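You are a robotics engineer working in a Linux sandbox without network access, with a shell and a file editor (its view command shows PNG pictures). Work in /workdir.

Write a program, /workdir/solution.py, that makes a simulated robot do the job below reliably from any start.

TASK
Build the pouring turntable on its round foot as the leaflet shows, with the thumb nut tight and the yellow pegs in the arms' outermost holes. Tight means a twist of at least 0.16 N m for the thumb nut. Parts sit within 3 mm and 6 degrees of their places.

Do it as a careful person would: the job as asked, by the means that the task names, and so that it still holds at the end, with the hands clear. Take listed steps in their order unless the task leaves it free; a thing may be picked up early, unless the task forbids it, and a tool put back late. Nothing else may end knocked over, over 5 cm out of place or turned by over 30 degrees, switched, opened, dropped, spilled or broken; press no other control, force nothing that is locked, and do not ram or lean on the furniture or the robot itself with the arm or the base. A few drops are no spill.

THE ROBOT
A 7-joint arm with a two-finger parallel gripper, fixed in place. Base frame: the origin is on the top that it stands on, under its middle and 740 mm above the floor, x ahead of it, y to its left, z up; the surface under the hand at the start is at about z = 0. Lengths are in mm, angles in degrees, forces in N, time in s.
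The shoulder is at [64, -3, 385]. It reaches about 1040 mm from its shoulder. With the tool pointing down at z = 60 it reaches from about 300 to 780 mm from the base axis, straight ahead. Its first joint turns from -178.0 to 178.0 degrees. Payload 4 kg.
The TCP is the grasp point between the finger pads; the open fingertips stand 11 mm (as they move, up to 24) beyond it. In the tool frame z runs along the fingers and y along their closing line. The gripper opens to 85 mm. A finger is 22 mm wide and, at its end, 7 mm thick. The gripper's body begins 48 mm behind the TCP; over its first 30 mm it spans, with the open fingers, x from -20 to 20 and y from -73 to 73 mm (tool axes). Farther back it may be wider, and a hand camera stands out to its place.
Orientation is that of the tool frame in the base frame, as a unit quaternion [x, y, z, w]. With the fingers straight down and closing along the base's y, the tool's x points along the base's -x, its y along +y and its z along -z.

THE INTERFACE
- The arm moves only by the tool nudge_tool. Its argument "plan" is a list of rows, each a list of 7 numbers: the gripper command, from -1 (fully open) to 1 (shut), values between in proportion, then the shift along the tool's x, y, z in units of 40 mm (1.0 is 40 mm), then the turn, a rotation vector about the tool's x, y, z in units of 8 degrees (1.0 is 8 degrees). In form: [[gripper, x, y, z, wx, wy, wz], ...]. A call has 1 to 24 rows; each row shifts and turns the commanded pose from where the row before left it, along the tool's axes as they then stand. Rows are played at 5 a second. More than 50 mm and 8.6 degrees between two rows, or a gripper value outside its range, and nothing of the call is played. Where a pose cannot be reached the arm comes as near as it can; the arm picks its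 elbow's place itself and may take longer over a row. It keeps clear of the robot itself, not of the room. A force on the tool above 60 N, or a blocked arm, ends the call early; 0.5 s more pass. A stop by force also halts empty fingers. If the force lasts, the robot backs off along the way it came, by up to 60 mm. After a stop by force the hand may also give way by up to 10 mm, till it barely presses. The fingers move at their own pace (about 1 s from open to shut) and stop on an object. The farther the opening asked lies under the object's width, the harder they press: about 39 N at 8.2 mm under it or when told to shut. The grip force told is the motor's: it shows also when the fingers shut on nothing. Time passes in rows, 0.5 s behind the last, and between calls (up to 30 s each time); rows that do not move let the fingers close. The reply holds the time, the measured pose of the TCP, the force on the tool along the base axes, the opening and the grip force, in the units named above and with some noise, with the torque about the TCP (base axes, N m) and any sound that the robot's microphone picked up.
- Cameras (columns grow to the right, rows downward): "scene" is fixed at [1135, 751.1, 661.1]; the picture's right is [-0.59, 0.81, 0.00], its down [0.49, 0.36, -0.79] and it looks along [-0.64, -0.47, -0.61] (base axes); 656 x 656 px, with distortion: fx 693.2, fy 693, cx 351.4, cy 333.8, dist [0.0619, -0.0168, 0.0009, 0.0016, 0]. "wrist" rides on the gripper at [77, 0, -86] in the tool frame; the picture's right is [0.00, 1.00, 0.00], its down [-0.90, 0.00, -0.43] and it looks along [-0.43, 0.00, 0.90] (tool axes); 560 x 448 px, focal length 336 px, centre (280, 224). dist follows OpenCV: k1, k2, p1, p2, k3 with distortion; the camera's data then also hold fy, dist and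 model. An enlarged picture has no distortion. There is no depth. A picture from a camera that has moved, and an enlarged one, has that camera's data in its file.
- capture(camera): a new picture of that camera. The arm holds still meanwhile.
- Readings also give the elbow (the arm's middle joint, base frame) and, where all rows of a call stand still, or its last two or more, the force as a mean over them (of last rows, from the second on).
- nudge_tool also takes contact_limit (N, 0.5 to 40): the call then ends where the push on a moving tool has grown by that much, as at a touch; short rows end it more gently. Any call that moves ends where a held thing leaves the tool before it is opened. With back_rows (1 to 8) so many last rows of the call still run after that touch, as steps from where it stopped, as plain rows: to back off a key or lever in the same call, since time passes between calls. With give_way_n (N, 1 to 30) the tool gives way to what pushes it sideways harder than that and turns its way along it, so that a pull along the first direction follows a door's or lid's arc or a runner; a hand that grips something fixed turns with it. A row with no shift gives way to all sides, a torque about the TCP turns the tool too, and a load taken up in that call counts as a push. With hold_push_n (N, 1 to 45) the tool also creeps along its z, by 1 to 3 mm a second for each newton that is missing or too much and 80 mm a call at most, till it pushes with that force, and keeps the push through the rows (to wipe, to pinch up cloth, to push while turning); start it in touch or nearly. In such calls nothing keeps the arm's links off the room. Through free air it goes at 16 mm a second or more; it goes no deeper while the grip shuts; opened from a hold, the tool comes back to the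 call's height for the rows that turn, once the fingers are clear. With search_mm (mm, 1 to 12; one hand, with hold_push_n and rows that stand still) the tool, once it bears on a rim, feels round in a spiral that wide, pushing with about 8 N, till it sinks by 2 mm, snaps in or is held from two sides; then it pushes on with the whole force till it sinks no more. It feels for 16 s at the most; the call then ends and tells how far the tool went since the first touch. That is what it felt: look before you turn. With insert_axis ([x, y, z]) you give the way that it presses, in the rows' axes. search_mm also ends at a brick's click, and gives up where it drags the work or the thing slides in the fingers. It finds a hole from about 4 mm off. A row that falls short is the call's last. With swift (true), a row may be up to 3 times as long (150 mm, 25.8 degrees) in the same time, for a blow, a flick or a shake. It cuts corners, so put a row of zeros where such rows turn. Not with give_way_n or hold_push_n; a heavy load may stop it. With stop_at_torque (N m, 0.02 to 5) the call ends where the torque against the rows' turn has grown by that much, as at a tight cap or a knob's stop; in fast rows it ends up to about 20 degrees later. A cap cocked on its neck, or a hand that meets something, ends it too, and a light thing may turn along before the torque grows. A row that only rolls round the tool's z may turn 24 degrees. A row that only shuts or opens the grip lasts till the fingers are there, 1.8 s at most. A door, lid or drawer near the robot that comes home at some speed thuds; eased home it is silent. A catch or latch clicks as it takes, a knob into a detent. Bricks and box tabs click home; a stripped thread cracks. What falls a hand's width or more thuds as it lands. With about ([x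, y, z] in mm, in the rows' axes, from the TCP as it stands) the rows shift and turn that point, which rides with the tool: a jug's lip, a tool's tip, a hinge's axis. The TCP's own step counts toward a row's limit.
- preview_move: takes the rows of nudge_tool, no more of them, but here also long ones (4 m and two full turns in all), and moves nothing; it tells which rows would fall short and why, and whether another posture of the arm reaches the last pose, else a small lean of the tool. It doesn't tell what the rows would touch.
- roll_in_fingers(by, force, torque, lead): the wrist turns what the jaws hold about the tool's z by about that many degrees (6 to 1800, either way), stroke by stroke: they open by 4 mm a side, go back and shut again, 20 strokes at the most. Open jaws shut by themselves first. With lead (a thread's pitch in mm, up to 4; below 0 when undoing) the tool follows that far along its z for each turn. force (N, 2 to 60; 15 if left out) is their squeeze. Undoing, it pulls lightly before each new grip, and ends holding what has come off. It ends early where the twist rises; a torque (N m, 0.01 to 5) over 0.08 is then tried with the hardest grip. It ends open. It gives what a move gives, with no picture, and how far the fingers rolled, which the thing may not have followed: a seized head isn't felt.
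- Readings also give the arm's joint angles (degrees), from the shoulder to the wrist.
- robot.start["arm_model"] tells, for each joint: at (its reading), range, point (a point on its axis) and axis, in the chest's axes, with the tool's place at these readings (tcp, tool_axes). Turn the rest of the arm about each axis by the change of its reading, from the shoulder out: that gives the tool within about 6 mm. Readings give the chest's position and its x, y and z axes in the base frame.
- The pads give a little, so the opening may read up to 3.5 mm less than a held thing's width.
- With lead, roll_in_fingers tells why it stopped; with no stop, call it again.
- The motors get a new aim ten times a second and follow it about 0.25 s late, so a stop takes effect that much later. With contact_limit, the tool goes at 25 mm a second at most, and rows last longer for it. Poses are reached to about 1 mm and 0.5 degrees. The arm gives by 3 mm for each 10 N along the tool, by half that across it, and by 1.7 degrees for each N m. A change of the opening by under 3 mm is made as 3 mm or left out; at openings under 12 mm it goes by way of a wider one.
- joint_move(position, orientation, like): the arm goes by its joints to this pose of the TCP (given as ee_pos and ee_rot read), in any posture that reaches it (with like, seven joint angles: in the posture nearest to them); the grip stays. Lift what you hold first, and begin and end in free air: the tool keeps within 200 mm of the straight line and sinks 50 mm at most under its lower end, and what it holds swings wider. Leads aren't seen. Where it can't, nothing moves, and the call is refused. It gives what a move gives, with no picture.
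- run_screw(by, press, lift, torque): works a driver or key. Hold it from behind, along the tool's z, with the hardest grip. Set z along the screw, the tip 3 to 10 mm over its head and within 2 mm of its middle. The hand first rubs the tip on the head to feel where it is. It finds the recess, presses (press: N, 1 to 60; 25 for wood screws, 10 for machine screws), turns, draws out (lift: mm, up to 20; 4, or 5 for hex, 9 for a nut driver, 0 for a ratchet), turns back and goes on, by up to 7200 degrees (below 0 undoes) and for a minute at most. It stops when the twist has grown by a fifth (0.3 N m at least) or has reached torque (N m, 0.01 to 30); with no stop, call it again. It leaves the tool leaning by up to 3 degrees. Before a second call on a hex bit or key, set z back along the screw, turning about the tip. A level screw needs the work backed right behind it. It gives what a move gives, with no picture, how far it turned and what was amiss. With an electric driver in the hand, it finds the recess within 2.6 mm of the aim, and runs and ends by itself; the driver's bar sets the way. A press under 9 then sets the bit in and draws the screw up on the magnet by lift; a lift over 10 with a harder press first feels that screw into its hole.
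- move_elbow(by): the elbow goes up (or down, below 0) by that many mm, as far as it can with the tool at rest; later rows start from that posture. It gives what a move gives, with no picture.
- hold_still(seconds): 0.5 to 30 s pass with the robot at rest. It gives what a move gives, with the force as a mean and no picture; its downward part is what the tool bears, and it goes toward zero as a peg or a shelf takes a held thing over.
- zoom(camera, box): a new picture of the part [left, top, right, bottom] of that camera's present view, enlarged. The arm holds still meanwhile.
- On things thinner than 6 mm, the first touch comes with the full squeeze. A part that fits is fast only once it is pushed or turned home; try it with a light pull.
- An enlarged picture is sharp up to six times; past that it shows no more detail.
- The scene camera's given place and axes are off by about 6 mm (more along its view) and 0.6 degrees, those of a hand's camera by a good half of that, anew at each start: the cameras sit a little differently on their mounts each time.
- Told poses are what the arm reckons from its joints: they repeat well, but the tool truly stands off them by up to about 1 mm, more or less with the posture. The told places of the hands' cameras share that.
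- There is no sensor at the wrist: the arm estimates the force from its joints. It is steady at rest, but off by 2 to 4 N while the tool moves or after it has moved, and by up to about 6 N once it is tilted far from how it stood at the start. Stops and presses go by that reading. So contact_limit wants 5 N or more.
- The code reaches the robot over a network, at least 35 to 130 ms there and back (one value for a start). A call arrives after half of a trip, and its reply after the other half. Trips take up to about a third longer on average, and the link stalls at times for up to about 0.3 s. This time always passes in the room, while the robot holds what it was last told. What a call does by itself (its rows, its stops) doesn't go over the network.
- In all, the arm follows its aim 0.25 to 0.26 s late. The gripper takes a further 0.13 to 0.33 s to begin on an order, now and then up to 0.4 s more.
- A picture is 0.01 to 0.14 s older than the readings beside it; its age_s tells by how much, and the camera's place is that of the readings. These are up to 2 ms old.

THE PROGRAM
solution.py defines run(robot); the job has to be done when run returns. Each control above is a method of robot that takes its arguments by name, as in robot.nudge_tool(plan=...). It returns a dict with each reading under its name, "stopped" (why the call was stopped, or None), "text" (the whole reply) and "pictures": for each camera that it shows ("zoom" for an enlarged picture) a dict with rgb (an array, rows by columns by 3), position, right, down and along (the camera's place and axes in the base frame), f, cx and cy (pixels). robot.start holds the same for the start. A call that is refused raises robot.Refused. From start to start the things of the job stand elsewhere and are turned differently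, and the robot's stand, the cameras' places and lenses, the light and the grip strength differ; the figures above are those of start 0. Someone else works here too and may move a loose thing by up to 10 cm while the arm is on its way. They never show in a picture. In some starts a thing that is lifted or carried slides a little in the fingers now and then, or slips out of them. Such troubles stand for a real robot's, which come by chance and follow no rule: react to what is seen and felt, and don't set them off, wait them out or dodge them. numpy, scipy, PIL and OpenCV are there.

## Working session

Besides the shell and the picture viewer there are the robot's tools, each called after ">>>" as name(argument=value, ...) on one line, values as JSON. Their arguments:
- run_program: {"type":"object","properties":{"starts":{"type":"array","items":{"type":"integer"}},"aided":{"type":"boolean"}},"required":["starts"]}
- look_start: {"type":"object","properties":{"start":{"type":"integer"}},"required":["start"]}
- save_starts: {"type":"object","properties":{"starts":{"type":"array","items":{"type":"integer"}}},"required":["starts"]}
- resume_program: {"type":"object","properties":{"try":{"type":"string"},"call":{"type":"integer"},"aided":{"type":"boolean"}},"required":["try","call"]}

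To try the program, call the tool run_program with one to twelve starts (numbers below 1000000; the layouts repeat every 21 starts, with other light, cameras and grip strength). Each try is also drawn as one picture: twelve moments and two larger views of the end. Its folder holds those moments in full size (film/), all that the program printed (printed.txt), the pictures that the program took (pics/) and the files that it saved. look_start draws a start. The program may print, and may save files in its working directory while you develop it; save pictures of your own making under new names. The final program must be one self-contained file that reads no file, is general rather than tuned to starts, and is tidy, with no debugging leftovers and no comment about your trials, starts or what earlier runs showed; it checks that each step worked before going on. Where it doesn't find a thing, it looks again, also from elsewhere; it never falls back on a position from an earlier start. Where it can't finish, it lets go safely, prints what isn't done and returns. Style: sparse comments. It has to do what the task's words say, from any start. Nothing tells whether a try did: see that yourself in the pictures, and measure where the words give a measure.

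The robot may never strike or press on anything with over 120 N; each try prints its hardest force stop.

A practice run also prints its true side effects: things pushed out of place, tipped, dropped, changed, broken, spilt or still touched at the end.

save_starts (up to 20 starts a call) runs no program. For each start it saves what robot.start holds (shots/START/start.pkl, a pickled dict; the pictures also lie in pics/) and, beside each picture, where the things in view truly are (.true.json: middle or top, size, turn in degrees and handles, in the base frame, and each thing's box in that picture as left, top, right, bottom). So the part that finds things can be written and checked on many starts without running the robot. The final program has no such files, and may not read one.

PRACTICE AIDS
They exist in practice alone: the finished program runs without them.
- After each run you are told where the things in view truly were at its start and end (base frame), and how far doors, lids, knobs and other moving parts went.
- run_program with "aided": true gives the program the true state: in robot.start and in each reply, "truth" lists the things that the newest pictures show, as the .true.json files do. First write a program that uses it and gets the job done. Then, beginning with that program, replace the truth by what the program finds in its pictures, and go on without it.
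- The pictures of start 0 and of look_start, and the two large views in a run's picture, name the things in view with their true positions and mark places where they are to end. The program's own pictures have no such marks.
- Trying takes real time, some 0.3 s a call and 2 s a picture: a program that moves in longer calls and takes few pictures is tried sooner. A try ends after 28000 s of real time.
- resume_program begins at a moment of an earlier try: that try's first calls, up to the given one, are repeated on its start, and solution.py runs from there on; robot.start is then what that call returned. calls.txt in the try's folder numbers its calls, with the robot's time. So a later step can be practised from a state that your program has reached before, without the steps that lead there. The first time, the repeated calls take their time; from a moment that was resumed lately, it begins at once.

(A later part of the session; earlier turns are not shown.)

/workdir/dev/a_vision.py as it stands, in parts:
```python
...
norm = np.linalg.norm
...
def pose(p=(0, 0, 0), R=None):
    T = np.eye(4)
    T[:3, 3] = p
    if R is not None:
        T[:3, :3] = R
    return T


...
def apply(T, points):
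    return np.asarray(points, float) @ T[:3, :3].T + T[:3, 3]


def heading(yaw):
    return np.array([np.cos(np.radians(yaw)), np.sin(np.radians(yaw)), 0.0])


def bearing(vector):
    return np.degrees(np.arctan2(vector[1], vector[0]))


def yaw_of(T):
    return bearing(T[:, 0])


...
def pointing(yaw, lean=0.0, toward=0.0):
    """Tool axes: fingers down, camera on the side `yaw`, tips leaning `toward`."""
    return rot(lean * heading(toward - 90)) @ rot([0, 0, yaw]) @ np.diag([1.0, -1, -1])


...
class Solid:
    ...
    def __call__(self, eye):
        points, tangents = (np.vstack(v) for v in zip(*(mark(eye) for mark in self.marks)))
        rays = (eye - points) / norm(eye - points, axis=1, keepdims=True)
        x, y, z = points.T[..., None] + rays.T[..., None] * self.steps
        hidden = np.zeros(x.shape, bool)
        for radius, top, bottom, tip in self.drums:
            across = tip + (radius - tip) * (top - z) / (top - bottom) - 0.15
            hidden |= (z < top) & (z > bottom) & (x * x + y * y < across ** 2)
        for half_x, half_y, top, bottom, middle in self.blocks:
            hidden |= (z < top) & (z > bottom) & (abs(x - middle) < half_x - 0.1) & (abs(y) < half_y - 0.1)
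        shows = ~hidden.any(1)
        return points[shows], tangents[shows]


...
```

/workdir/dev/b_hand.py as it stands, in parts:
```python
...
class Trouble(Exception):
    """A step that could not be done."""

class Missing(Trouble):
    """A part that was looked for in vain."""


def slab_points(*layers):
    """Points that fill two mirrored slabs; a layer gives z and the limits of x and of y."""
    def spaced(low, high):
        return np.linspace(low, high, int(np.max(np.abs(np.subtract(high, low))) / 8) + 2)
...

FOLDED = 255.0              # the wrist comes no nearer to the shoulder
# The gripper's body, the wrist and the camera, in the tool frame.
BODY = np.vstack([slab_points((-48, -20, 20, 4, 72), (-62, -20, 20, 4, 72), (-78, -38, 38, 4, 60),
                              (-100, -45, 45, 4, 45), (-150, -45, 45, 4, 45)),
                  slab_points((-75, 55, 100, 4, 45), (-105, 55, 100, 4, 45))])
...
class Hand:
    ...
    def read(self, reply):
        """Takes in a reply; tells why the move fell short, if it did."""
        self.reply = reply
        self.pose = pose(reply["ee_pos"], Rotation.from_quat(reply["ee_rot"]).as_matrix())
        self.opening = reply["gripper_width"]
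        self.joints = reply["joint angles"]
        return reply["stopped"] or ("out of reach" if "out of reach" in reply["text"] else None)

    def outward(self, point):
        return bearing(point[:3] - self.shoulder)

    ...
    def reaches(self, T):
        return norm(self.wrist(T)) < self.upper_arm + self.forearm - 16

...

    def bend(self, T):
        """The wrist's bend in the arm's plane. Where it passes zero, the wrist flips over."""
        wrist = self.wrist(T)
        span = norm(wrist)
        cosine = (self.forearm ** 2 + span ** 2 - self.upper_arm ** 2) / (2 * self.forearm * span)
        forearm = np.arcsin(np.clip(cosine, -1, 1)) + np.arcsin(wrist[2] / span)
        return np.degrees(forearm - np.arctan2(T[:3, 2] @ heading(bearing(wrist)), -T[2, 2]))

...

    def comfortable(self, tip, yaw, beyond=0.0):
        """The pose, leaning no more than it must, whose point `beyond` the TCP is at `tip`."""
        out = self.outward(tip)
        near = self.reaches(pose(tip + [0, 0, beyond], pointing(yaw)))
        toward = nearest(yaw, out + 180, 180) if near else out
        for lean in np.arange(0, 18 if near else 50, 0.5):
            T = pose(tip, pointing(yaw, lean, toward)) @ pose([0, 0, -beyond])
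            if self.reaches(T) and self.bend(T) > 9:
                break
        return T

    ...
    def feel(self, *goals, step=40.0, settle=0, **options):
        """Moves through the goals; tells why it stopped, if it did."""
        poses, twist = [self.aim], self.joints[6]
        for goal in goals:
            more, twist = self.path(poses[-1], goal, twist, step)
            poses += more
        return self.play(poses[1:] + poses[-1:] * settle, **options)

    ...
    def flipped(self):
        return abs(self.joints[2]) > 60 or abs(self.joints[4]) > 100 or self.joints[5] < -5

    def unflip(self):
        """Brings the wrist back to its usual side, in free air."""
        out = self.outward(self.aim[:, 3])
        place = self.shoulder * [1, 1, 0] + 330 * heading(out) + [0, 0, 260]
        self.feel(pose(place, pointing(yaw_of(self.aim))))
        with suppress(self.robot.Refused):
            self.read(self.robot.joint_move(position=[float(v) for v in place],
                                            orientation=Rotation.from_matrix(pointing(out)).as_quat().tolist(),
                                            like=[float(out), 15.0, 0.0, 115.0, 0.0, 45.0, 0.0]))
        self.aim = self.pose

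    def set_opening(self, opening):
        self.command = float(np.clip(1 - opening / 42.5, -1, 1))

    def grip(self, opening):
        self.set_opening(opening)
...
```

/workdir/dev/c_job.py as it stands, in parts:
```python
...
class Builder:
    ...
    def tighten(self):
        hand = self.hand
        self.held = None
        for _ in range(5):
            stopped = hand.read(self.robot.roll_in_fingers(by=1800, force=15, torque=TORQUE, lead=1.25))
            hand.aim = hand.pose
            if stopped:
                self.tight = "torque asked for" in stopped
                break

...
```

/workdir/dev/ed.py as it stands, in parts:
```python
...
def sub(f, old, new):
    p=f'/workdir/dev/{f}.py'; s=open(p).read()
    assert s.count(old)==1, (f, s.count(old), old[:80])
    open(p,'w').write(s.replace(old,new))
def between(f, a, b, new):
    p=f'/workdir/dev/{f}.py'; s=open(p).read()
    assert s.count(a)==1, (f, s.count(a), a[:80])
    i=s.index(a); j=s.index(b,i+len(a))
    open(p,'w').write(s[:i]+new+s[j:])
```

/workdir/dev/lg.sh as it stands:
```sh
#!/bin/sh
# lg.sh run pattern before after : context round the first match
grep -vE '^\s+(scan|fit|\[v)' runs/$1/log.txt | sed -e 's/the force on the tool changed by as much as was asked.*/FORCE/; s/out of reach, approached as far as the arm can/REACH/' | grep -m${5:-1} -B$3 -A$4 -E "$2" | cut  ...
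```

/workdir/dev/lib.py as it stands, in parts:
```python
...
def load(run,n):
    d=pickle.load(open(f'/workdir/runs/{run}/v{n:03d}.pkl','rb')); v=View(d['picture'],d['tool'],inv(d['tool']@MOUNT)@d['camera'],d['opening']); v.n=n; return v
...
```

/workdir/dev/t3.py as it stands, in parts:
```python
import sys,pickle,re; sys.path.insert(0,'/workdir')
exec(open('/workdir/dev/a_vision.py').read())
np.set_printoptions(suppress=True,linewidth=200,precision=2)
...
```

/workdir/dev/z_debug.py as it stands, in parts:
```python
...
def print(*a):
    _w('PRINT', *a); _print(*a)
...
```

```bash
cd /workdir; cat dev/mont.py | head -30; grep -vE '^\s+(scan)' runs/026_start17/log.txt | sed -e 's/the force on the tool changed by as much as was asked.*/FORCE/; s/out of reach, approached as far as the arm can/REACH/' | grep -A75 -m1 'DROP steel washer 3' | grep -vE '^\s+\[v' | cut -c1-170 | sed -n 8,75p
```

```text
import sys
from PIL import Image
def mont(files,out,cols=3,w=560):
    ims=[Image.open(f).convert('RGB') if isinstance(f,str) else Image.fromarray(f) for f in files]
    ims=[m.resize((w,int(m.height*w/m.width))) for m in ims]
    h=max(m.height for m in ims)
    W=Image.new('RGB',(cols*w,h*((len(ims)+cols-1)//cols)))
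    for i,m in enumerate(ims): W.paste(m,((i%cols)*w,(i//cols)*h))
    W.save(out)
if __name__=='__main__':
    mont(sys.argv[4:],sys.argv[1],int(sys.argv[2]),int(sys.argv[3]))
    fit v73 steel washer: [347.22 271.09  19.04] yaw 0.0 tilt 0.0 score 0.65 [0.69 0.79 0.47]
    fit v73 steel washer: [339.35 268.24   7.71] yaw 0.0 tilt 0.0 score 0.77 [0.9  0.86 0.53]
    fit v73 steel washer: [336.32 267.5    3.95] yaw 0.0 tilt 0.0 score 0.71 [0.33 0.97 0.83]
  >> t 369.4 [274.2, 335.8, 175.1] yaw -46 F [1.2, -0.3, 1.5] w 40.0 j [109, 57, 45, 97, 1, 59, -119] 
  >> t 376.6 [318.5, 289.1, 50.6] yaw -46 F [0.8, -0.2, 1.8] w 40.0 j [102, 70, 40, 102, -3, 40, -119] 
    fit v74 steel washer: [335.18 268.47   3.18] yaw 0.0 tilt 0.0 score 0.98 [0.98 1.   0.97]
    fit v74 steel washer: [335.19 268.45   3.05] yaw -0.0 tilt 0.0 score 0.98 [0.98 1.   0.95]
  >> t 377.7 [313.8, 290.8, 46.1] yaw -46 F [1.5, 0.5, 2.0] w 40.0 j [102, 71, 40, 102, -3, 40, -120] 
  >> t 379.2 [324.3, 280.8, 32.5] yaw -46 F [-1.4, 1.1, 5.9] w 40.4 j [100, 72, 39, 102, -4, 38, -119] 
  >> t 380.2 [324.8, 280.9, 32.7] yaw -47 F [1.3, -0.4, 2.7] w 40.0 j [101, 72, 39, 103, -4, 37, -120] !! ["stopped in row 2: FORCE
  >> t 381.2 [321.7, 283.0, 35.1] yaw -47 F [1.7, -0.6, 0.0] w 40.0 j [101, 72, 40, 103, -4, 38, -120] 
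  >> t 382.4 [323.9, 281.8, 33.0] yaw -47 F [1.3, -0.7, 1.0] w 40.0 j [101, 72, 39, 102, -4, 37, -120] !! ["stopped in row 3: FORCE
  >> t 383.3 [322.4, 282.8, 35.3] yaw -47 F [2.1, 0.0, 0.6] w 40.0 j [101, 72, 40, 102, -4, 38, -120] 
  >> t 384.1 [322.5, 282.7, 35.2] yaw -47 F [2.0, -0.1, 0.6] w 40.0 j [101, 72, 40, 102, -4, 38, -120] 
  >> t 385.8 [271.0, 336.0, 112.1] yaw -47 F [1.7, -0.5, 1.0] w 40.0 j [108, 64, 42, 97, -2, 54, -121] 
PRINT steel washer: the fingers met something beside the steel washer
  >> t 386.6 [271.0, 335.7, 111.5] yaw -47 F [1.6, -0.6, 1.3] w 40.0 j [108, 64, 42, 97, -2, 54, -121] 
  >> t 388.0 [271.0, 335.8, 175.4] yaw -47 F [2.3, 0.5, 1.1] w 40.0 j [109, 56, 44, 97, 1, 59, -120] 
  >> t 393.1 [441.7, 295.2, 175.3] yaw 14 F [-1.1, -0.9, 0.2] w 85.2 j [34, 39, -5, 97, 4, 43, -27] 
    fit v75 steel washer: [338.85 267.87   7.04] yaw -0.0 tilt 0.0 score 0.77 [0.81 0.85 0.65]
    fit v75 steel washer: [347.17 270.19  18.22] yaw -0.0 tilt 0.0 score 0.56 [0.5  0.78 0.4 ]
    fit v75 steel washer: [339.29 268.     7.62] yaw -0.0 tilt 0.0 score 0.78 [0.86 0.88 0.62]
    fit v75 steel washer: [338.83 267.86   7.02] yaw -0.0 tilt 0.0 score 0.76 [0.76 0.86 0.65]
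  >> t 399.2 [249.5, 294.4, 175.0] yaw -16 F [1.1, -1.1, 0.4] w 40.4 j [113, 43, 29, 125, 41, 35, -144] 
  >> t 406.3 [309.7, 276.4, 51.6] yaw -16 F [2.0, -0.6, -0.1] w 40.4 j [108, 67, 34, 125, 62, 11, -169] 
    fit v76 steel washer: [335.27 268.38   2.84] yaw -0.0 tilt 0.0 score 0.85 [1.   0.82 0.74]
    fit v76 steel washer: [335.25 268.37   2.97] yaw -0.0 tilt 0.0 score 0.84 [1.   0.8  0.72]
  >> t 407.4 [306.1, 276.9, 46.1] yaw -16 F [1.9, -0.5, 0.3] w 40.4 j [108, 68, 34, 124, 62, 11, -170] 
  >> t 408.9 [321.4, 273.0, 31.0] yaw -16 F [1.6, -0.7, 0.8] w 40.4 j [108, 72, 36, 124, 68, 7, -176] 
  >> t 410.7 [324.3, 271.7, 27.2] yaw -16 F [1.5, 0.0, 1.4] w 40.4 j [108, 73, 38, 124, 68, 5, -176] 
  >> t 412.2 [324.2, 272.0, 27.7] yaw -16 F [1.3, 0.5, 3.2] w 0.0 j [108, 73, 36, 123, 67, 7, -175] 
* picked steel washer 0.0 [-1.91  0.97  2.8 ] lean 44.0 bend -2.9 part [335.2 268.4   6.2] room 6.4 held lean 44
  >> t 413.8 [324.2, 272.0, 27.7] yaw -16 F [1.4, -1.3, 0.4] w 40.0 j [107, 72, 36, 123, 67, 7, -175] 
  >> t 415.8 [244.2, 295.6, 119.1] yaw -16 F [1.8, -1.2, -0.1] w 40.0 j [110, 52, 23, 124, 47, 31, -155] 
PRINT steel washer: the fingers missed the steel washer
  >> t 416.6 [243.9, 295.6, 119.3] yaw -16 F [1.5, -1.3, -0.2] w 40.0 j [110, 52, 23, 124, 47, 31, -155] 
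  >> t 417.9 [244.7, 295.6, 183.8] yaw -16 F [2.8, -0.2, 1.2] w 40.0 j [109, 41, 22, 124, 45, 40, -147] 
  >> t 422.9 [439.9, 297.0, 182.8] yaw 14 F [-0.2, -0.7, 1.9] w 84.8 j [15, 44, -36, 95, 32, 50, -50] 
    fit v77 steel washer: [335.96 267.08   2.06] yaw -0.0 tilt 0.0 score 0.82 [0.69 0.8  0.97]
    fit v77 steel washer: [336.51 267.2    2.99] yaw 0.0 tilt 0.0 score 0.77 [0.43 0.92 0.95]
  >> t 429.6 [308.1, 376.6, 177.7] yaw -76 F [1.0, 0.8, 1.9] w 40.4 j [75, 69, 6, 55, 21, 103, -151] 
  >> t 437.8 [328.3, 303.8, 40.9] yaw -76 F [1.1, 1.5, 2.8] w 40.4 j [72, 77, 6, 68, 22, 83, -157] 
    fit v78 steel washer: [336.23 268.02   3.12] yaw 0.0 tilt 0.0 score 0.87 [0.64 1.   0.97]
    fit v78 steel washer: [336.24 267.99   3.03] yaw -0.0 tilt 0.0 score 0.91 [0.76 1.   0.97]
  >> t 438.9 [326.3, 305.4, 40.1] yaw -76 F [2.3, 2.0, 2.4] w 40.4 j [72, 77, 6, 68, 22, 83, -157] 
  >> t 440.7 [331.4, 291.1, 30.8] yaw -76 F [1.3, 1.2, 2.7] w 40.4 j [72, 77, 7, 70, 22, 80, -157] !! ["stopped in row 3: FORCE
  >> t 441.5 [331.3, 291.3, 30.8] yaw -76 F [0.9, 1.0, 4.6] w 40.4 j [72, 77, 7, 70, 22, 80, -157] 
  >> t 443.2 [308.9, 376.1, 92.5] yaw -76 F [0.7, 0.8, 0.8] w 40.4 j [75, 77, 6, 53, 20, 97, -153] 
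PRINT steel washer: the hand did not get there (stopped in row 3: FORCE
  >> t 444.0 [309.2, 375.9, 92.3] yaw -76 F [0.6, 0.9, 0.8] w 40.4 j [75, 77, 6, 53, 20, 97, -153] 
  >> t 445.6 [309.3, 375.6, 175.2] yaw -76 F [0.1, 1.7, 0.7] w 40.4 j [75, 68, 6, 56, 21, 102, -151] 
  >> t 450.9 [524.2, 327.5, 303.4] yaw 67 F [-1.0, -0.7, 0.2] w 85.2 j [4, 47, -58, 75, 39, 70, 4] 
  >> t 452.9 [559.8, 319.4, 324.7] yaw 90 F [0.1, -0.2, 0.7] w 85.2 j [10, 53, -59, 57, 43, 88, 33] 
  >> t 456.0 [229.8, 339.5, 324.6] yaw 90 F [0.7, -1.6, 1.2] w 85.2 j [16, 30, -69, 104, 30, 67, -5] 
* flat [([333.0, 276.0, 20.0], 0.71), ([313.0, 299.0, 90.0], 0.36)]
* any [([333.0, 276.0, 18.0], np.float64(0.56)), ([470.0, 374.0, 13.0], np.float64(0.44)), ([387.0, 211.0, 74.0], np.float64(0.43)), ([415.0, 257.0, 97.0], np.float64(0.4
  >> t 463.6 [229.9, 339.5, 324.6] yaw 90 F [0.6, -1.6, 1.2] w 85.2 j [16, 30, -69, 103, 30, 67, -5] 
  >> t 464.8 [207.5, 295.6, 260.0] yaw 90 F [0.1, 0.5, 2.5] w 85.2 j [14, 30, -67, 118, 35, 53, -11] 
  >> t 468.4 [208.0, 295.3, 260.2] yaw 63 F [-0.4, -0.5, 1.3] w 85.2 j [61, 14, -1, 120, 0, 45, 0] 
```

```bash
cd /workdir; for s in 19 18; do echo "== $s"; grep -E '^\*|PRINT' runs/026_start$s/log.txt | sed -e 's/the force on the tool changed by as much as was asked.*/FORCE/; s/np.float64//g' | grep -A400 -m1 'DROP' | grep -vE '^\* (held|shank|down|placed|any|flat|====)' | cut -c1-200 | uniq -c | head -42 | tail -32; done
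```

```text
== 19
      1 * DROP peg 0 row 7 of 9 from [393. 138. 175.] axis [435. 231.] truth [([645.0, 356.0, 34.0], -173.0, 0), ([652.0, 296.0, 34.0], -173.0, 0), ([387.0, 134.0, 9.0], 170.0, 90), ([666.0, 177.0, 34.0], -17
      1 * picked peg 17.7 [-0.44  0.05  0.49] lean 0.0 bend 51.7 part [665.8 177.1  56. ] room 42.0 held lean 0
      1 * RESULT peg 0 True t 300.0
      1 * DROP peg 1 row 5 of 9 from [459. 163. 175.] axis [435. 231.] truth [([645.0, 356.0, 34.0], -173.0, 0), ([652.0, 296.0, 34.0], -173.0, 0), ([387.0, 134.0, 9.0], 170.0, 90), ([550.0, 71.0, 9.0], -45.0
      1 * picked peg 18.0 [ 0.52  0.17 -0.31] lean 0.0 bend 57.9 part [652.  296.3  56. ] room 7.4 held lean 0
      1 * RESULT peg 1 True t 334.6
      1 * DROP peg 2 row 0 of 4 from [626. 225. 175.] axis [435. 231.] truth [([645.0, 356.0, 34.0], -173.0, 0), ([510.0, 174.0, 9.0], -9.0, 90), ([387.0, 134.0, 9.0], 170.0, 90), ([550.0, 71.0, 9.0], -45.0, 
      1 * fallen peg v [76, 77] middle [387.6 133.4   8.9] tilt 90 toward 80 low -0.2 score 0.9 [0.92 0.89]
      2 PRINT peg: the hand did not get there (stopped in row 9: FORCE
      1 PRINT peg: the hand did not get there (stopped in row 12: FORCE
      1 * fallen peg v [86, 87] middle [510.6 173.3   8.6] tilt 90 toward 81 low -0.4 score 0.64 [0.9  0.38]
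      1 PRINT peg: there is no room for the hand at the peg
      1 * fallen peg v [92, 93] middle [510.5 173.7   9. ] tilt 89 toward 80 low -0.2 score 0.86 [0.8  0.91]
      1 PRINT peg: there is no room for the hand at the peg
      1 * fallen peg v [98, 99] middle [510.6 173.3   9. ] tilt 90 toward 81 low -0.1 score 0.7 [0.9 0.5]
      1 PRINT peg: there is no room for the hand at the peg
      1 * RESULT peg 2 False t 547.0
== 18
      1 * DROP hub 0 row 5 of 6 from [406. 220. 159.] axis [413. 253.] truth [([482.0, 96.0, 16.0], -116.0, 104)] next v 22 t 104.2
      1 * fallen hub v [25, 26] middle [481.8  96.1  17.9] tilt 104 toward -36 low 0.9 score 0.75 [0.78 0.72]
      1 * picked hub 38.0 [1.25 0.52 2.69] lean 33.0 bend 75.5 part [496.3  85.5  13.4] room 2.8 held lean 80
      1 PRINT hub: the fingers missed the hub
      1 * fallen hub v [28, 29] middle [497.5  67.6  12.7] tilt 75 toward -18 low -11.2 score 0.12 [0.32 0.29]
      1 * fallen hub v [33, 34] middle [404.1 246.6  35.2] tilt 48 toward -142 low 8.2 score 0.26 [0.45 0.22]
      1 * fallen hub v [36, 37] middle [398.5 116.9  17.2] tilt 107 toward 172 low 0.7 score 0.75 [0.86 0.63]
      1 * picked hub 38.0 [-0.13  1.74  3.02] lean 33.0 bend 5.4 part [380.9 119.3  11.9] room -0.9 held lean 83
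      1 PRINT hub: the fingers missed the hub
      1 * fallen hub v [39, 40] middle [427.2  88.5  19.3] tilt 124 toward 107 low -0.2 score 0.03 [0.09 0.22]
      1 * fallen hub v [44, 45] middle [586.6 108.9   9.7] tilt 99 toward -65 low -8.4 score 0.39 [0.38 0.41]
      1 * fallen hub v [47, 48] middle [405.8 248.4  33.4] tilt 52 toward -147 low 6.5 score 0.24 [0.41 0.24]
      1 * fallen hub v [50, 51] middle [586.6 110.8  11.3] tilt 121 toward -82 low -5.6 score 0.41 [0.39 0.43]
      1 * fallen hub v [56, 57] middle [409.3 188.1  30.9] tilt 115 toward -92 low 15.3 score 0.08 [0.21 0.19]
      1 * fallen hub v [59, 60] middle [331.1 518.   14.7] tilt 30 toward -136 low -11.0 score 0.06 [0.24 0.13]
      1 * fallen hub v [62, 63] middle [421.7 250.8  26.9] tilt 56 toward 53 low 0.3 score 0.15 [0.33 0.22]
      1 * fallen hub v [68, 69] middle [584.8 108.3   8.3] tilt 121 toward -87 low -9.3 score 0.4 [0.42 0.39]
      1 * fallen hub v [71, 72] middle [587.8 109.2  11.3] tilt 124 toward -82 low -6.3 score 0.41 [0.45 0.38]
      1 * fallen hub v [74, 75] middle [ 67.2 168.8 -20.4] tilt 98 toward 94 low -38.7 score 0.13 [0.24 0.15]
      1 * fallen hub v [80, 81] middle [635.3 153.2  22.8] tilt 126 toward -6 low 3.5 score 0.17 [0.4  0.17]
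      1 * fallen hub v [83, 84] middle [889.7 205.3   4. ] tilt 129 toward 83 low -15.9 score 0.04 [0.15 0.19]
      1 * fallen hub v [86, 87] middle [597.1 519.3  -8.8] tilt 93 toward 180 low -28.0 score 0.07 [0.29 0.21]
      1 PRINT hub: the hub was not found
      1 * fallen hub v [93, 94] middle [587.  109.6  12. ] tilt 99 toward -65 low -6.2 score 0.41 [0.45 0.38]
      1 * fallen hub v [96, 97] middle [404.7 247.8  33.9] tilt 49 toward -143 low 7.0 score 0.26 [0.43 0.24]
      1 * fallen hub v [99, 100] middle [421.2 236.7  35.5] tilt 73 toward 32 low 11.4 score 0.15 [0.27 0.3 ]
      1 * fallen hub v [105, 106] middle [419.  198.6  10.1] tilt 120 toward -85 low -8.7 score 0.09 [0.19 0.14]
      1 * fallen hub v [108, 109] middle [585.9 110.2  10.3] tilt 122 toward -86 low -7.4 score 0.4 [0.38 0.41]
      1 * fallen hub v [111, 112] middle [353.3 530.    3.8] tilt 46 toward -115 low -23.1 score 0.07 [0.35 0.16]
      1 * fallen hub v [117, 118] middle [586.3 110.2  10. ] tilt 120 toward -82 low -6.7 score 0.39 [0.34 0.44]
```

```bash
cd /workdir; sh dev/lg.sh 026_start19 'fallen peg v .76, 77' 0 34 | cut -c1-150; ls runs/026_start19/film; python3 - <<'E'
import json,glob
for s in range(20):
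    for f in glob.glob(f'/workdir/shots/{s}/pics/*scene*.true.json'):
        d=json.load(open(f))
        print(s,[(t['name'][-7:],t['centre'][:2],t['yaw']) for t in d['things'] if 'leaflet' in t['name'] or 'foot' in t['name']], [t['size'] for t in d['things'] if 'leaflet' in t['name']])
E
```

```text
* fallen peg v [76, 77] middle [387.6 133.4   8.9] tilt 90 toward 80 low -0.2 score 0.9 [0.92 0.89]
  >> t 376.7 [352.8, 182.3, 175.3] yaw 5 F [0.3, -1.8, 4.7] w 28.1 j [60, 24, 22, 141, -71, -2, 35] 
  >> t 381.2 [399.6, 200.9, 175.3] yaw -100 F [-0.1, -0.9, 2.2] w 27.5 j [83, 79, 87, 92, -46, 88, -93] 
  >> t 385.1 [398.5, 187.9, 106.9] yaw -101 F [-0.5, 0.5, 5.7] w 28.1 j [82, 85, 82, 94, -52, 82, -93] !! ["stopped in row 9: FORCE
  >> t 385.9 [398.5, 188.0, 107.1] yaw -101 F [-0.7, -0.1, 5.8] w 28.1 j [82, 85, 82, 94, -52, 82, -93] 
  >> t 386.9 [400.6, 202.2, 127.6] yaw -101 F [-2.1, -0.9, 2.1] w 28.1 j [82, 83, 83, 92, -50, 85, -95] 
PRINT peg: the hand did not get there (stopped in row 9: FORCE
  >> t 387.6 [400.6, 201.7, 127.6] yaw -101 F [-2.0, -0.5, 2.2] w 28.1 j [82, 83, 83, 92, -50, 85, -95] 
  >> t 388.8 [400.7, 202.2, 175.2] yaw -101 F [0.0, -1.2, 1.4] w 28.1 j [83, 79, 87, 91, -46, 88, -93] 
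  >> t 389.5 [400.8, 202.2, 174.9] yaw -101 F [0.1, -1.1, 1.4] w 28.1 j [83, 79, 87, 91, -46, 88, -94] 
  >> t 391.1 [344.1, 168.8, 260.0] yaw -101 F [-0.3, -0.4, 2.5] w 27.5 j [87, 50, 99, 122, -51, 76, -67] 
  >> t 396.4 [343.5, 168.3, 260.4] yaw 31 F [-0.3, -1.1, 3.5] w 28.1 j [27, 14, -3, 120, 1, 45, -1] 
  >> t 398.4 [435.1, 231.2, 293.5] yaw 60 F [-1.1, -1.5, 2.2] w 28.1 j [24, 24, -10, 97, 4, 58, 23] 
  >> t 404.0 [301.3, 218.9, 175.1] yaw 145 F [-0.7, -0.6, 3.5] w 85.3 j [20, 28, -28, 126, 27, 30, 75] 
  >> t 410.5 [364.7, 156.9, 174.9] yaw -34 F [-1.6, -0.5, 4.1] w 28.4 j [57, 28, 31, 128, -16, 24, -48] 
  >> t 413.5 [388.4, 133.5, 174.2] yaw -100 F [-1.2, -1.1, 1.0] w 28.4 j [65, 41, 53, 117, -31, 46, -94] 
  >> t 417.6 [389.2, 133.5, 98.5] yaw -101 F [-1.8, 1.4, 3.8] w 28.4 j [58, 49, 43, 119, -41, 34, -88] !! ["stopped in row 9: FORCE
  >> t 418.3 [388.2, 133.6, 98.5] yaw -101 F [-2.0, 0.9, 3.4] w 28.4 j [59, 49, 43, 119, -41, 34, -88] 
  >> t 419.3 [388.4, 132.7, 69.3] yaw -101 F [-2.9, -4.6, 13.6] w 33.9 j [56, 52, 39, 119, -45, 30, -86] 
PRINT peg: the hand did not get there (stopped in row 9: FORCE
  >> t 421.6 [389.4, 132.5, 71.7] yaw -101 F [-0.8, -1.6, 8.6] w 38.0 j [56, 52, 39, 119, -45, 31, -86] 
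  >> t 424.2 [388.5, 133.5, 174.6] yaw -101 F [-1.7, -0.2, 2.4] w 33.6 j [65, 40, 53, 117, -31, 46, -95] 
  >> t 429.6 [434.0, 230.7, 294.0] yaw 60 F [-2.1, -0.6, 1.1] w 33.6 j [38, 24, 9, 97, -4, 58, 32] 
  >> t 430.3 [434.0, 230.7, 294.2] yaw 60 F [-2.1, -0.6, 1.1] w 33.6 j [38, 24, 9, 97, -4, 58, 32] 
  >> t 435.4 [501.8, 145.9, 174.7] yaw -5 F [-0.2, 0.3, 4.3] w 84.7 j [33, 38, 23, 101, -21, 44, -4] 
  >> t 441.0 [448.1, 167.9, 174.6] yaw -95 F [-1.7, 0.1, 2.4] w 28.4 j [51, 63, 53, 75, -30, 91, -98] 
  >> t 445.6 [426.1, 152.3, 94.4] yaw -95 F [-1.8, 0.4, 5.0] w 28.4 j [51, 69, 50, 82, -35, 81, -95] !! ["stopped in row 12: FORCE
  >> t 446.4 [426.1, 152.3, 94.4] yaw -95 F [-1.7, 0.3, 4.9] w 28.4 j [51, 69, 50, 82, -35, 81, -95] 
  >> t 447.6 [448.3, 166.9, 133.7] yaw -95 F [-1.5, 1.3, 2.7] w 28.4 j [50, 67, 51, 76, -32, 87, -97] 
PRINT peg: the hand did not get there (stopped in row 12: FORCE
  >> t 448.3 [447.9, 166.7, 133.4] yaw -95 F [-1.9, 1.2, 2.5] w 28.4 j [50, 67, 51, 76, -32, 87, -97] 
  >> t 449.5 [447.6, 166.7, 175.6] yaw -95 F [-2.0, 0.6, 3.5] w 28.4 j [51, 63, 52, 75, -30, 91, -98] 
  >> t 454.8 [434.4, 230.7, 293.8] yaw 60 F [0.3, -0.9, 3.4] w 28.4 j [43, 24, 16, 98, -7, 58, 35] 
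  >> t 456.0 [434.3, 231.0, 294.1] yaw 60 F [0.5, -0.8, 3.5] w 28.4 j [43, 24, 16, 98, -7, 58, 35] 
  >> t 459.1 [559.7, 319.5, 325.1] yaw 90 F [-1.0, 0.3, 2.3] w 85.3 j [35, 42, 7, 58, -5, 79, 60] 
00_0s.png
01_28s.png
02_61s.png
03_83s.png
04_111s.png
05_141s.png
06_191s.png
07_244s.png
08_293s.png
09_344s.png
10_459s.png
11_548s.png
0 [('le foot', [437.0, 211.0], 170.0)] []
1 [('le foot', [451.0, 271.0], -155.0)] []
2 [('le foot', [410.0, 261.0], 151.0), ('leaflet', [466.0, -66.0], 174.0)] [[420.0, 193.0, 265.0]]
3 [('le foot', [479.0, 218.0], -157.0)] []
4 [('le foot', [401.0, 225.0], 174.0), ('leaflet', [459.0, -76.0], 177.0)] [[420.0, 193.0, 265.0]]
5 [('le foot', [424.0, 251.0], -175.0)] []
6 [('le foot', [468.0, 261.0], -170.0)] []
7 [('le foot', [420.0, 227.0], -167.0), ('leaflet', [443.0, -47.0], -175.0)] [[420.0, 193.0, 265.0]]
8 [('le foot', [426.0, 190.0], 173.0), ('leaflet', [476.0, -32.0], -177.0)] [[420.0, 193.0, 265.0]]
9 [('le foot', [412.0, 269.0], 156.0), ('leaflet', [467.0, 0.0], -177.0)] [[420.0, 193.0, 265.0]]
10 [('le foot', [469.0, 253.0], 177.0)] []
11 [('le foot', [405.0, 224.0], 176.0), ('leaflet', [495.0, -26.0], 175.0)] [[420.0, 193.0, 265.0]]
12 [('le foot', [436.0, 264.0], 149.0), ('leaflet', [435.0, -65.0], -174.0)] [[420.0, 193.0, 265.0]]
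13 [('le foot', [462.0, 256.0], 151.0), ('leaflet', [445.0, -62.0], -178.0)] [[420.0, 193.0, 265.0]]
14 [('le foot', [413.0, 251.0], -161.0), ('leaflet', [408.0, -50.0], -178.0)] [[420.0, 193.0, 265.0]]
15 [('le foot', [466.0, 225.0], 173.0), ('leaflet', [493.0, -71.0], -165.0)] [[420.0, 193.0, 265.0]]
16 [('le foot', [447.0, 201.0], 159.0), ('leaflet', [455.0, -40.0], -175.0)] [[420.0, 193.0, 265.0]]
17 [('le foot', [435.0, 223.0], 172.0), ('leaflet', [428.0, -75.0], -174.0)] [[420.0, 193.0, 265.0]]
18 [('le foot', [413.0, 253.0], 155.0), ('leaflet', [382.0, -41.0], -172.0)] [[420.0, 193.0, 265.0]]
19 [('le foot', [434.0, 231.0], -171.0), ('leaflet', [416.0, -70.0], -167.0)] [[420.0, 193.0, 265.0]]
```

```bash
cd /workdir; cp -r dev dev_bak5 2>/dev/null; cat dev/ed.py; cat > /tmp/e1.py <<'E'
exec(open('/workdir/dev/ed.py').read())
A,B,C='/workdir/dev/a_vision.py','/workdir/dev/b_hand.py','/workdir/dev/c_job.py'
sub(A,'''        shows = ~hidden.any(1)
        return points[shows], tangents[shows]
''','''        shows = hidden.any(1) == hidden.any(1).all()
        return points[shows], tangents[shows]
''')
sub(A,'''        shows = hidden.any(1) == hidden.any(1).all()
        return points[shows], tangents[shows]
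''','''        shows = ~hidden.any(1)
        return (points[shows], tangents[shows]) if shows.any() else (points, tangents)
''')
sub(B,'''class Missing(Trouble):
    """A part that was looked for in vain."""
''','''class Missing(Trouble):
    """A part that was looked for in vain."""


class Blocked(Trouble):
    """The hand met something on its way."""
''')
between(B,'    def bend(self, T):','    def comfortable(self','''    def slope(self, T):
        """How far the forearm points outward from straight down, with the elbow up."""
        wrist = self.wrist(T)
        span = norm(wrist)
        cosine = (self.forearm ** 2 + span ** 2 - self.upper_arm ** 2) / (2 * self.forearm * span)
        return np.degrees(np.arcsin(np.clip(cosine, -1, 1)) + np.arcsin(wrist[2] / span))

    def bend(self, T):
        """The wrist's bend in the arm's plane. Where it passes zero, the wrist flips over."""
        return self.slope(T) - np.degrees(np.arctan2(T[:3, 2] @ heading(bearing(self.wrist(T))), -T[2, 2]))

    def can_take(self, T):
        """Whether the arm reaches a pose with its wrist unflipped and the hand's body clear of low things."""
        out = bearing(self.wrist(T))
        aside = np.degrees(np.arcsin(T[:3, 2] @ heading(out + 90)))
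        forearm = pointing(0, self.slope(T), out)[:, 2] @ T[:3, :3]     # in the tool's axes
        return (self.reaches(T) and norm(self.wrist(T)) > FOLDED and self.bend(T) > 5 - abs(aside) / 2
                and forearm[2] > -0.35 and abs(bearing(forearm)) < 168 and apply(T, BODY)[:, 2].min() > 25)

''')
sub(B,'''        if stopped:
            raise Trouble(f"the hand did not get there ({stopped})")
''','''        if stopped:
            raise (Blocked if "force" in stopped else Trouble)(f"the hand did not get there ({stopped})")
''')
between(B,'    def unflip(self):','    def set_opening','''    def unflip(self):
        """Brings the wrist back to its usual side, in free air; the straighter it is, the less the tool swings."""
        out = max(self.outward(self.aim[:, 3]), 40)
        place = self.shoulder * [1, 1, 0] + 420 * heading(out) + [0, 0, HIGH]
        for lean in (0, 12, 22):
            self.feel(pose(place, pointing(yaw_of(self.aim), lean, out)))
            with suppress(self.robot.Refused):
                turn = Rotation.from_matrix(pointing(out, lean, out))
                self.read(self.robot.joint_move(position=place.tolist(), orientation=turn.as_quat().tolist(),
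                                                like=[float(out), 20.0, 0.0, 110.0, 0.0, 40.0, 0.0]))
            self.aim = self.pose
            if not self.flipped():
                break

''')
sub(B,'''FOLDED = 255.0 ''','''HIGH = 260.0                # the tool can turn freely at this height
FOLDED = 255.0 ''')
E
python3 /tmp/e1.py; grep -n "def slope" -B3 -A25 dev/b_hand.py | head -60
```

```text
import sys
def sub(f, old, new):
    p=f'/workdir/dev/{f}.py'; s=open(p).read()
    assert s.count(old)==1, (f, s.count(old), old[:80])
    open(p,'w').write(s.replace(old,new))
def between(f, a, b, new):
    p=f'/workdir/dev/{f}.py'; s=open(p).read()
    assert s.count(a)==1, (f, s.count(a), a[:80])
    i=s.index(a); j=s.index(b,i+len(a))
    open(p,'w').write(s[:i]+new+s[j:])Traceback (most recent call last):
  File "/tmp/e1.py", line 3, in <module>
    sub(A,'''        shows = ~hidden.any(1)
    ~~~^^^^^^^^^^^^^^^^^^^^^^^^^^^^^^^^^^^^
            return points[shows], tangents[shows]
            ^^^^^^^^^^^^^^^^^^^^^^^^^^^^^^^^^^^^^
    ''','''        shows = hidden.any(1) == hidden.any(1).all()
    ^^^^^^^^^^^^^^^^^^^^^^^^^^^^^^^^^^^^^^^^^^^^^^^^^^^^^^^^^^^
            return points[shows], tangents[shows]
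            ^^^^^^^^^^^^^^^^^^^^^^^^^^^^^^^^^^^^^
    ''')
    ^^^^
  File "<string>", line 3, in sub
FileNotFoundError: [Errno 2] No such file or directory: '/workdir/dev//workdir/dev/a_vision.py.py'
```

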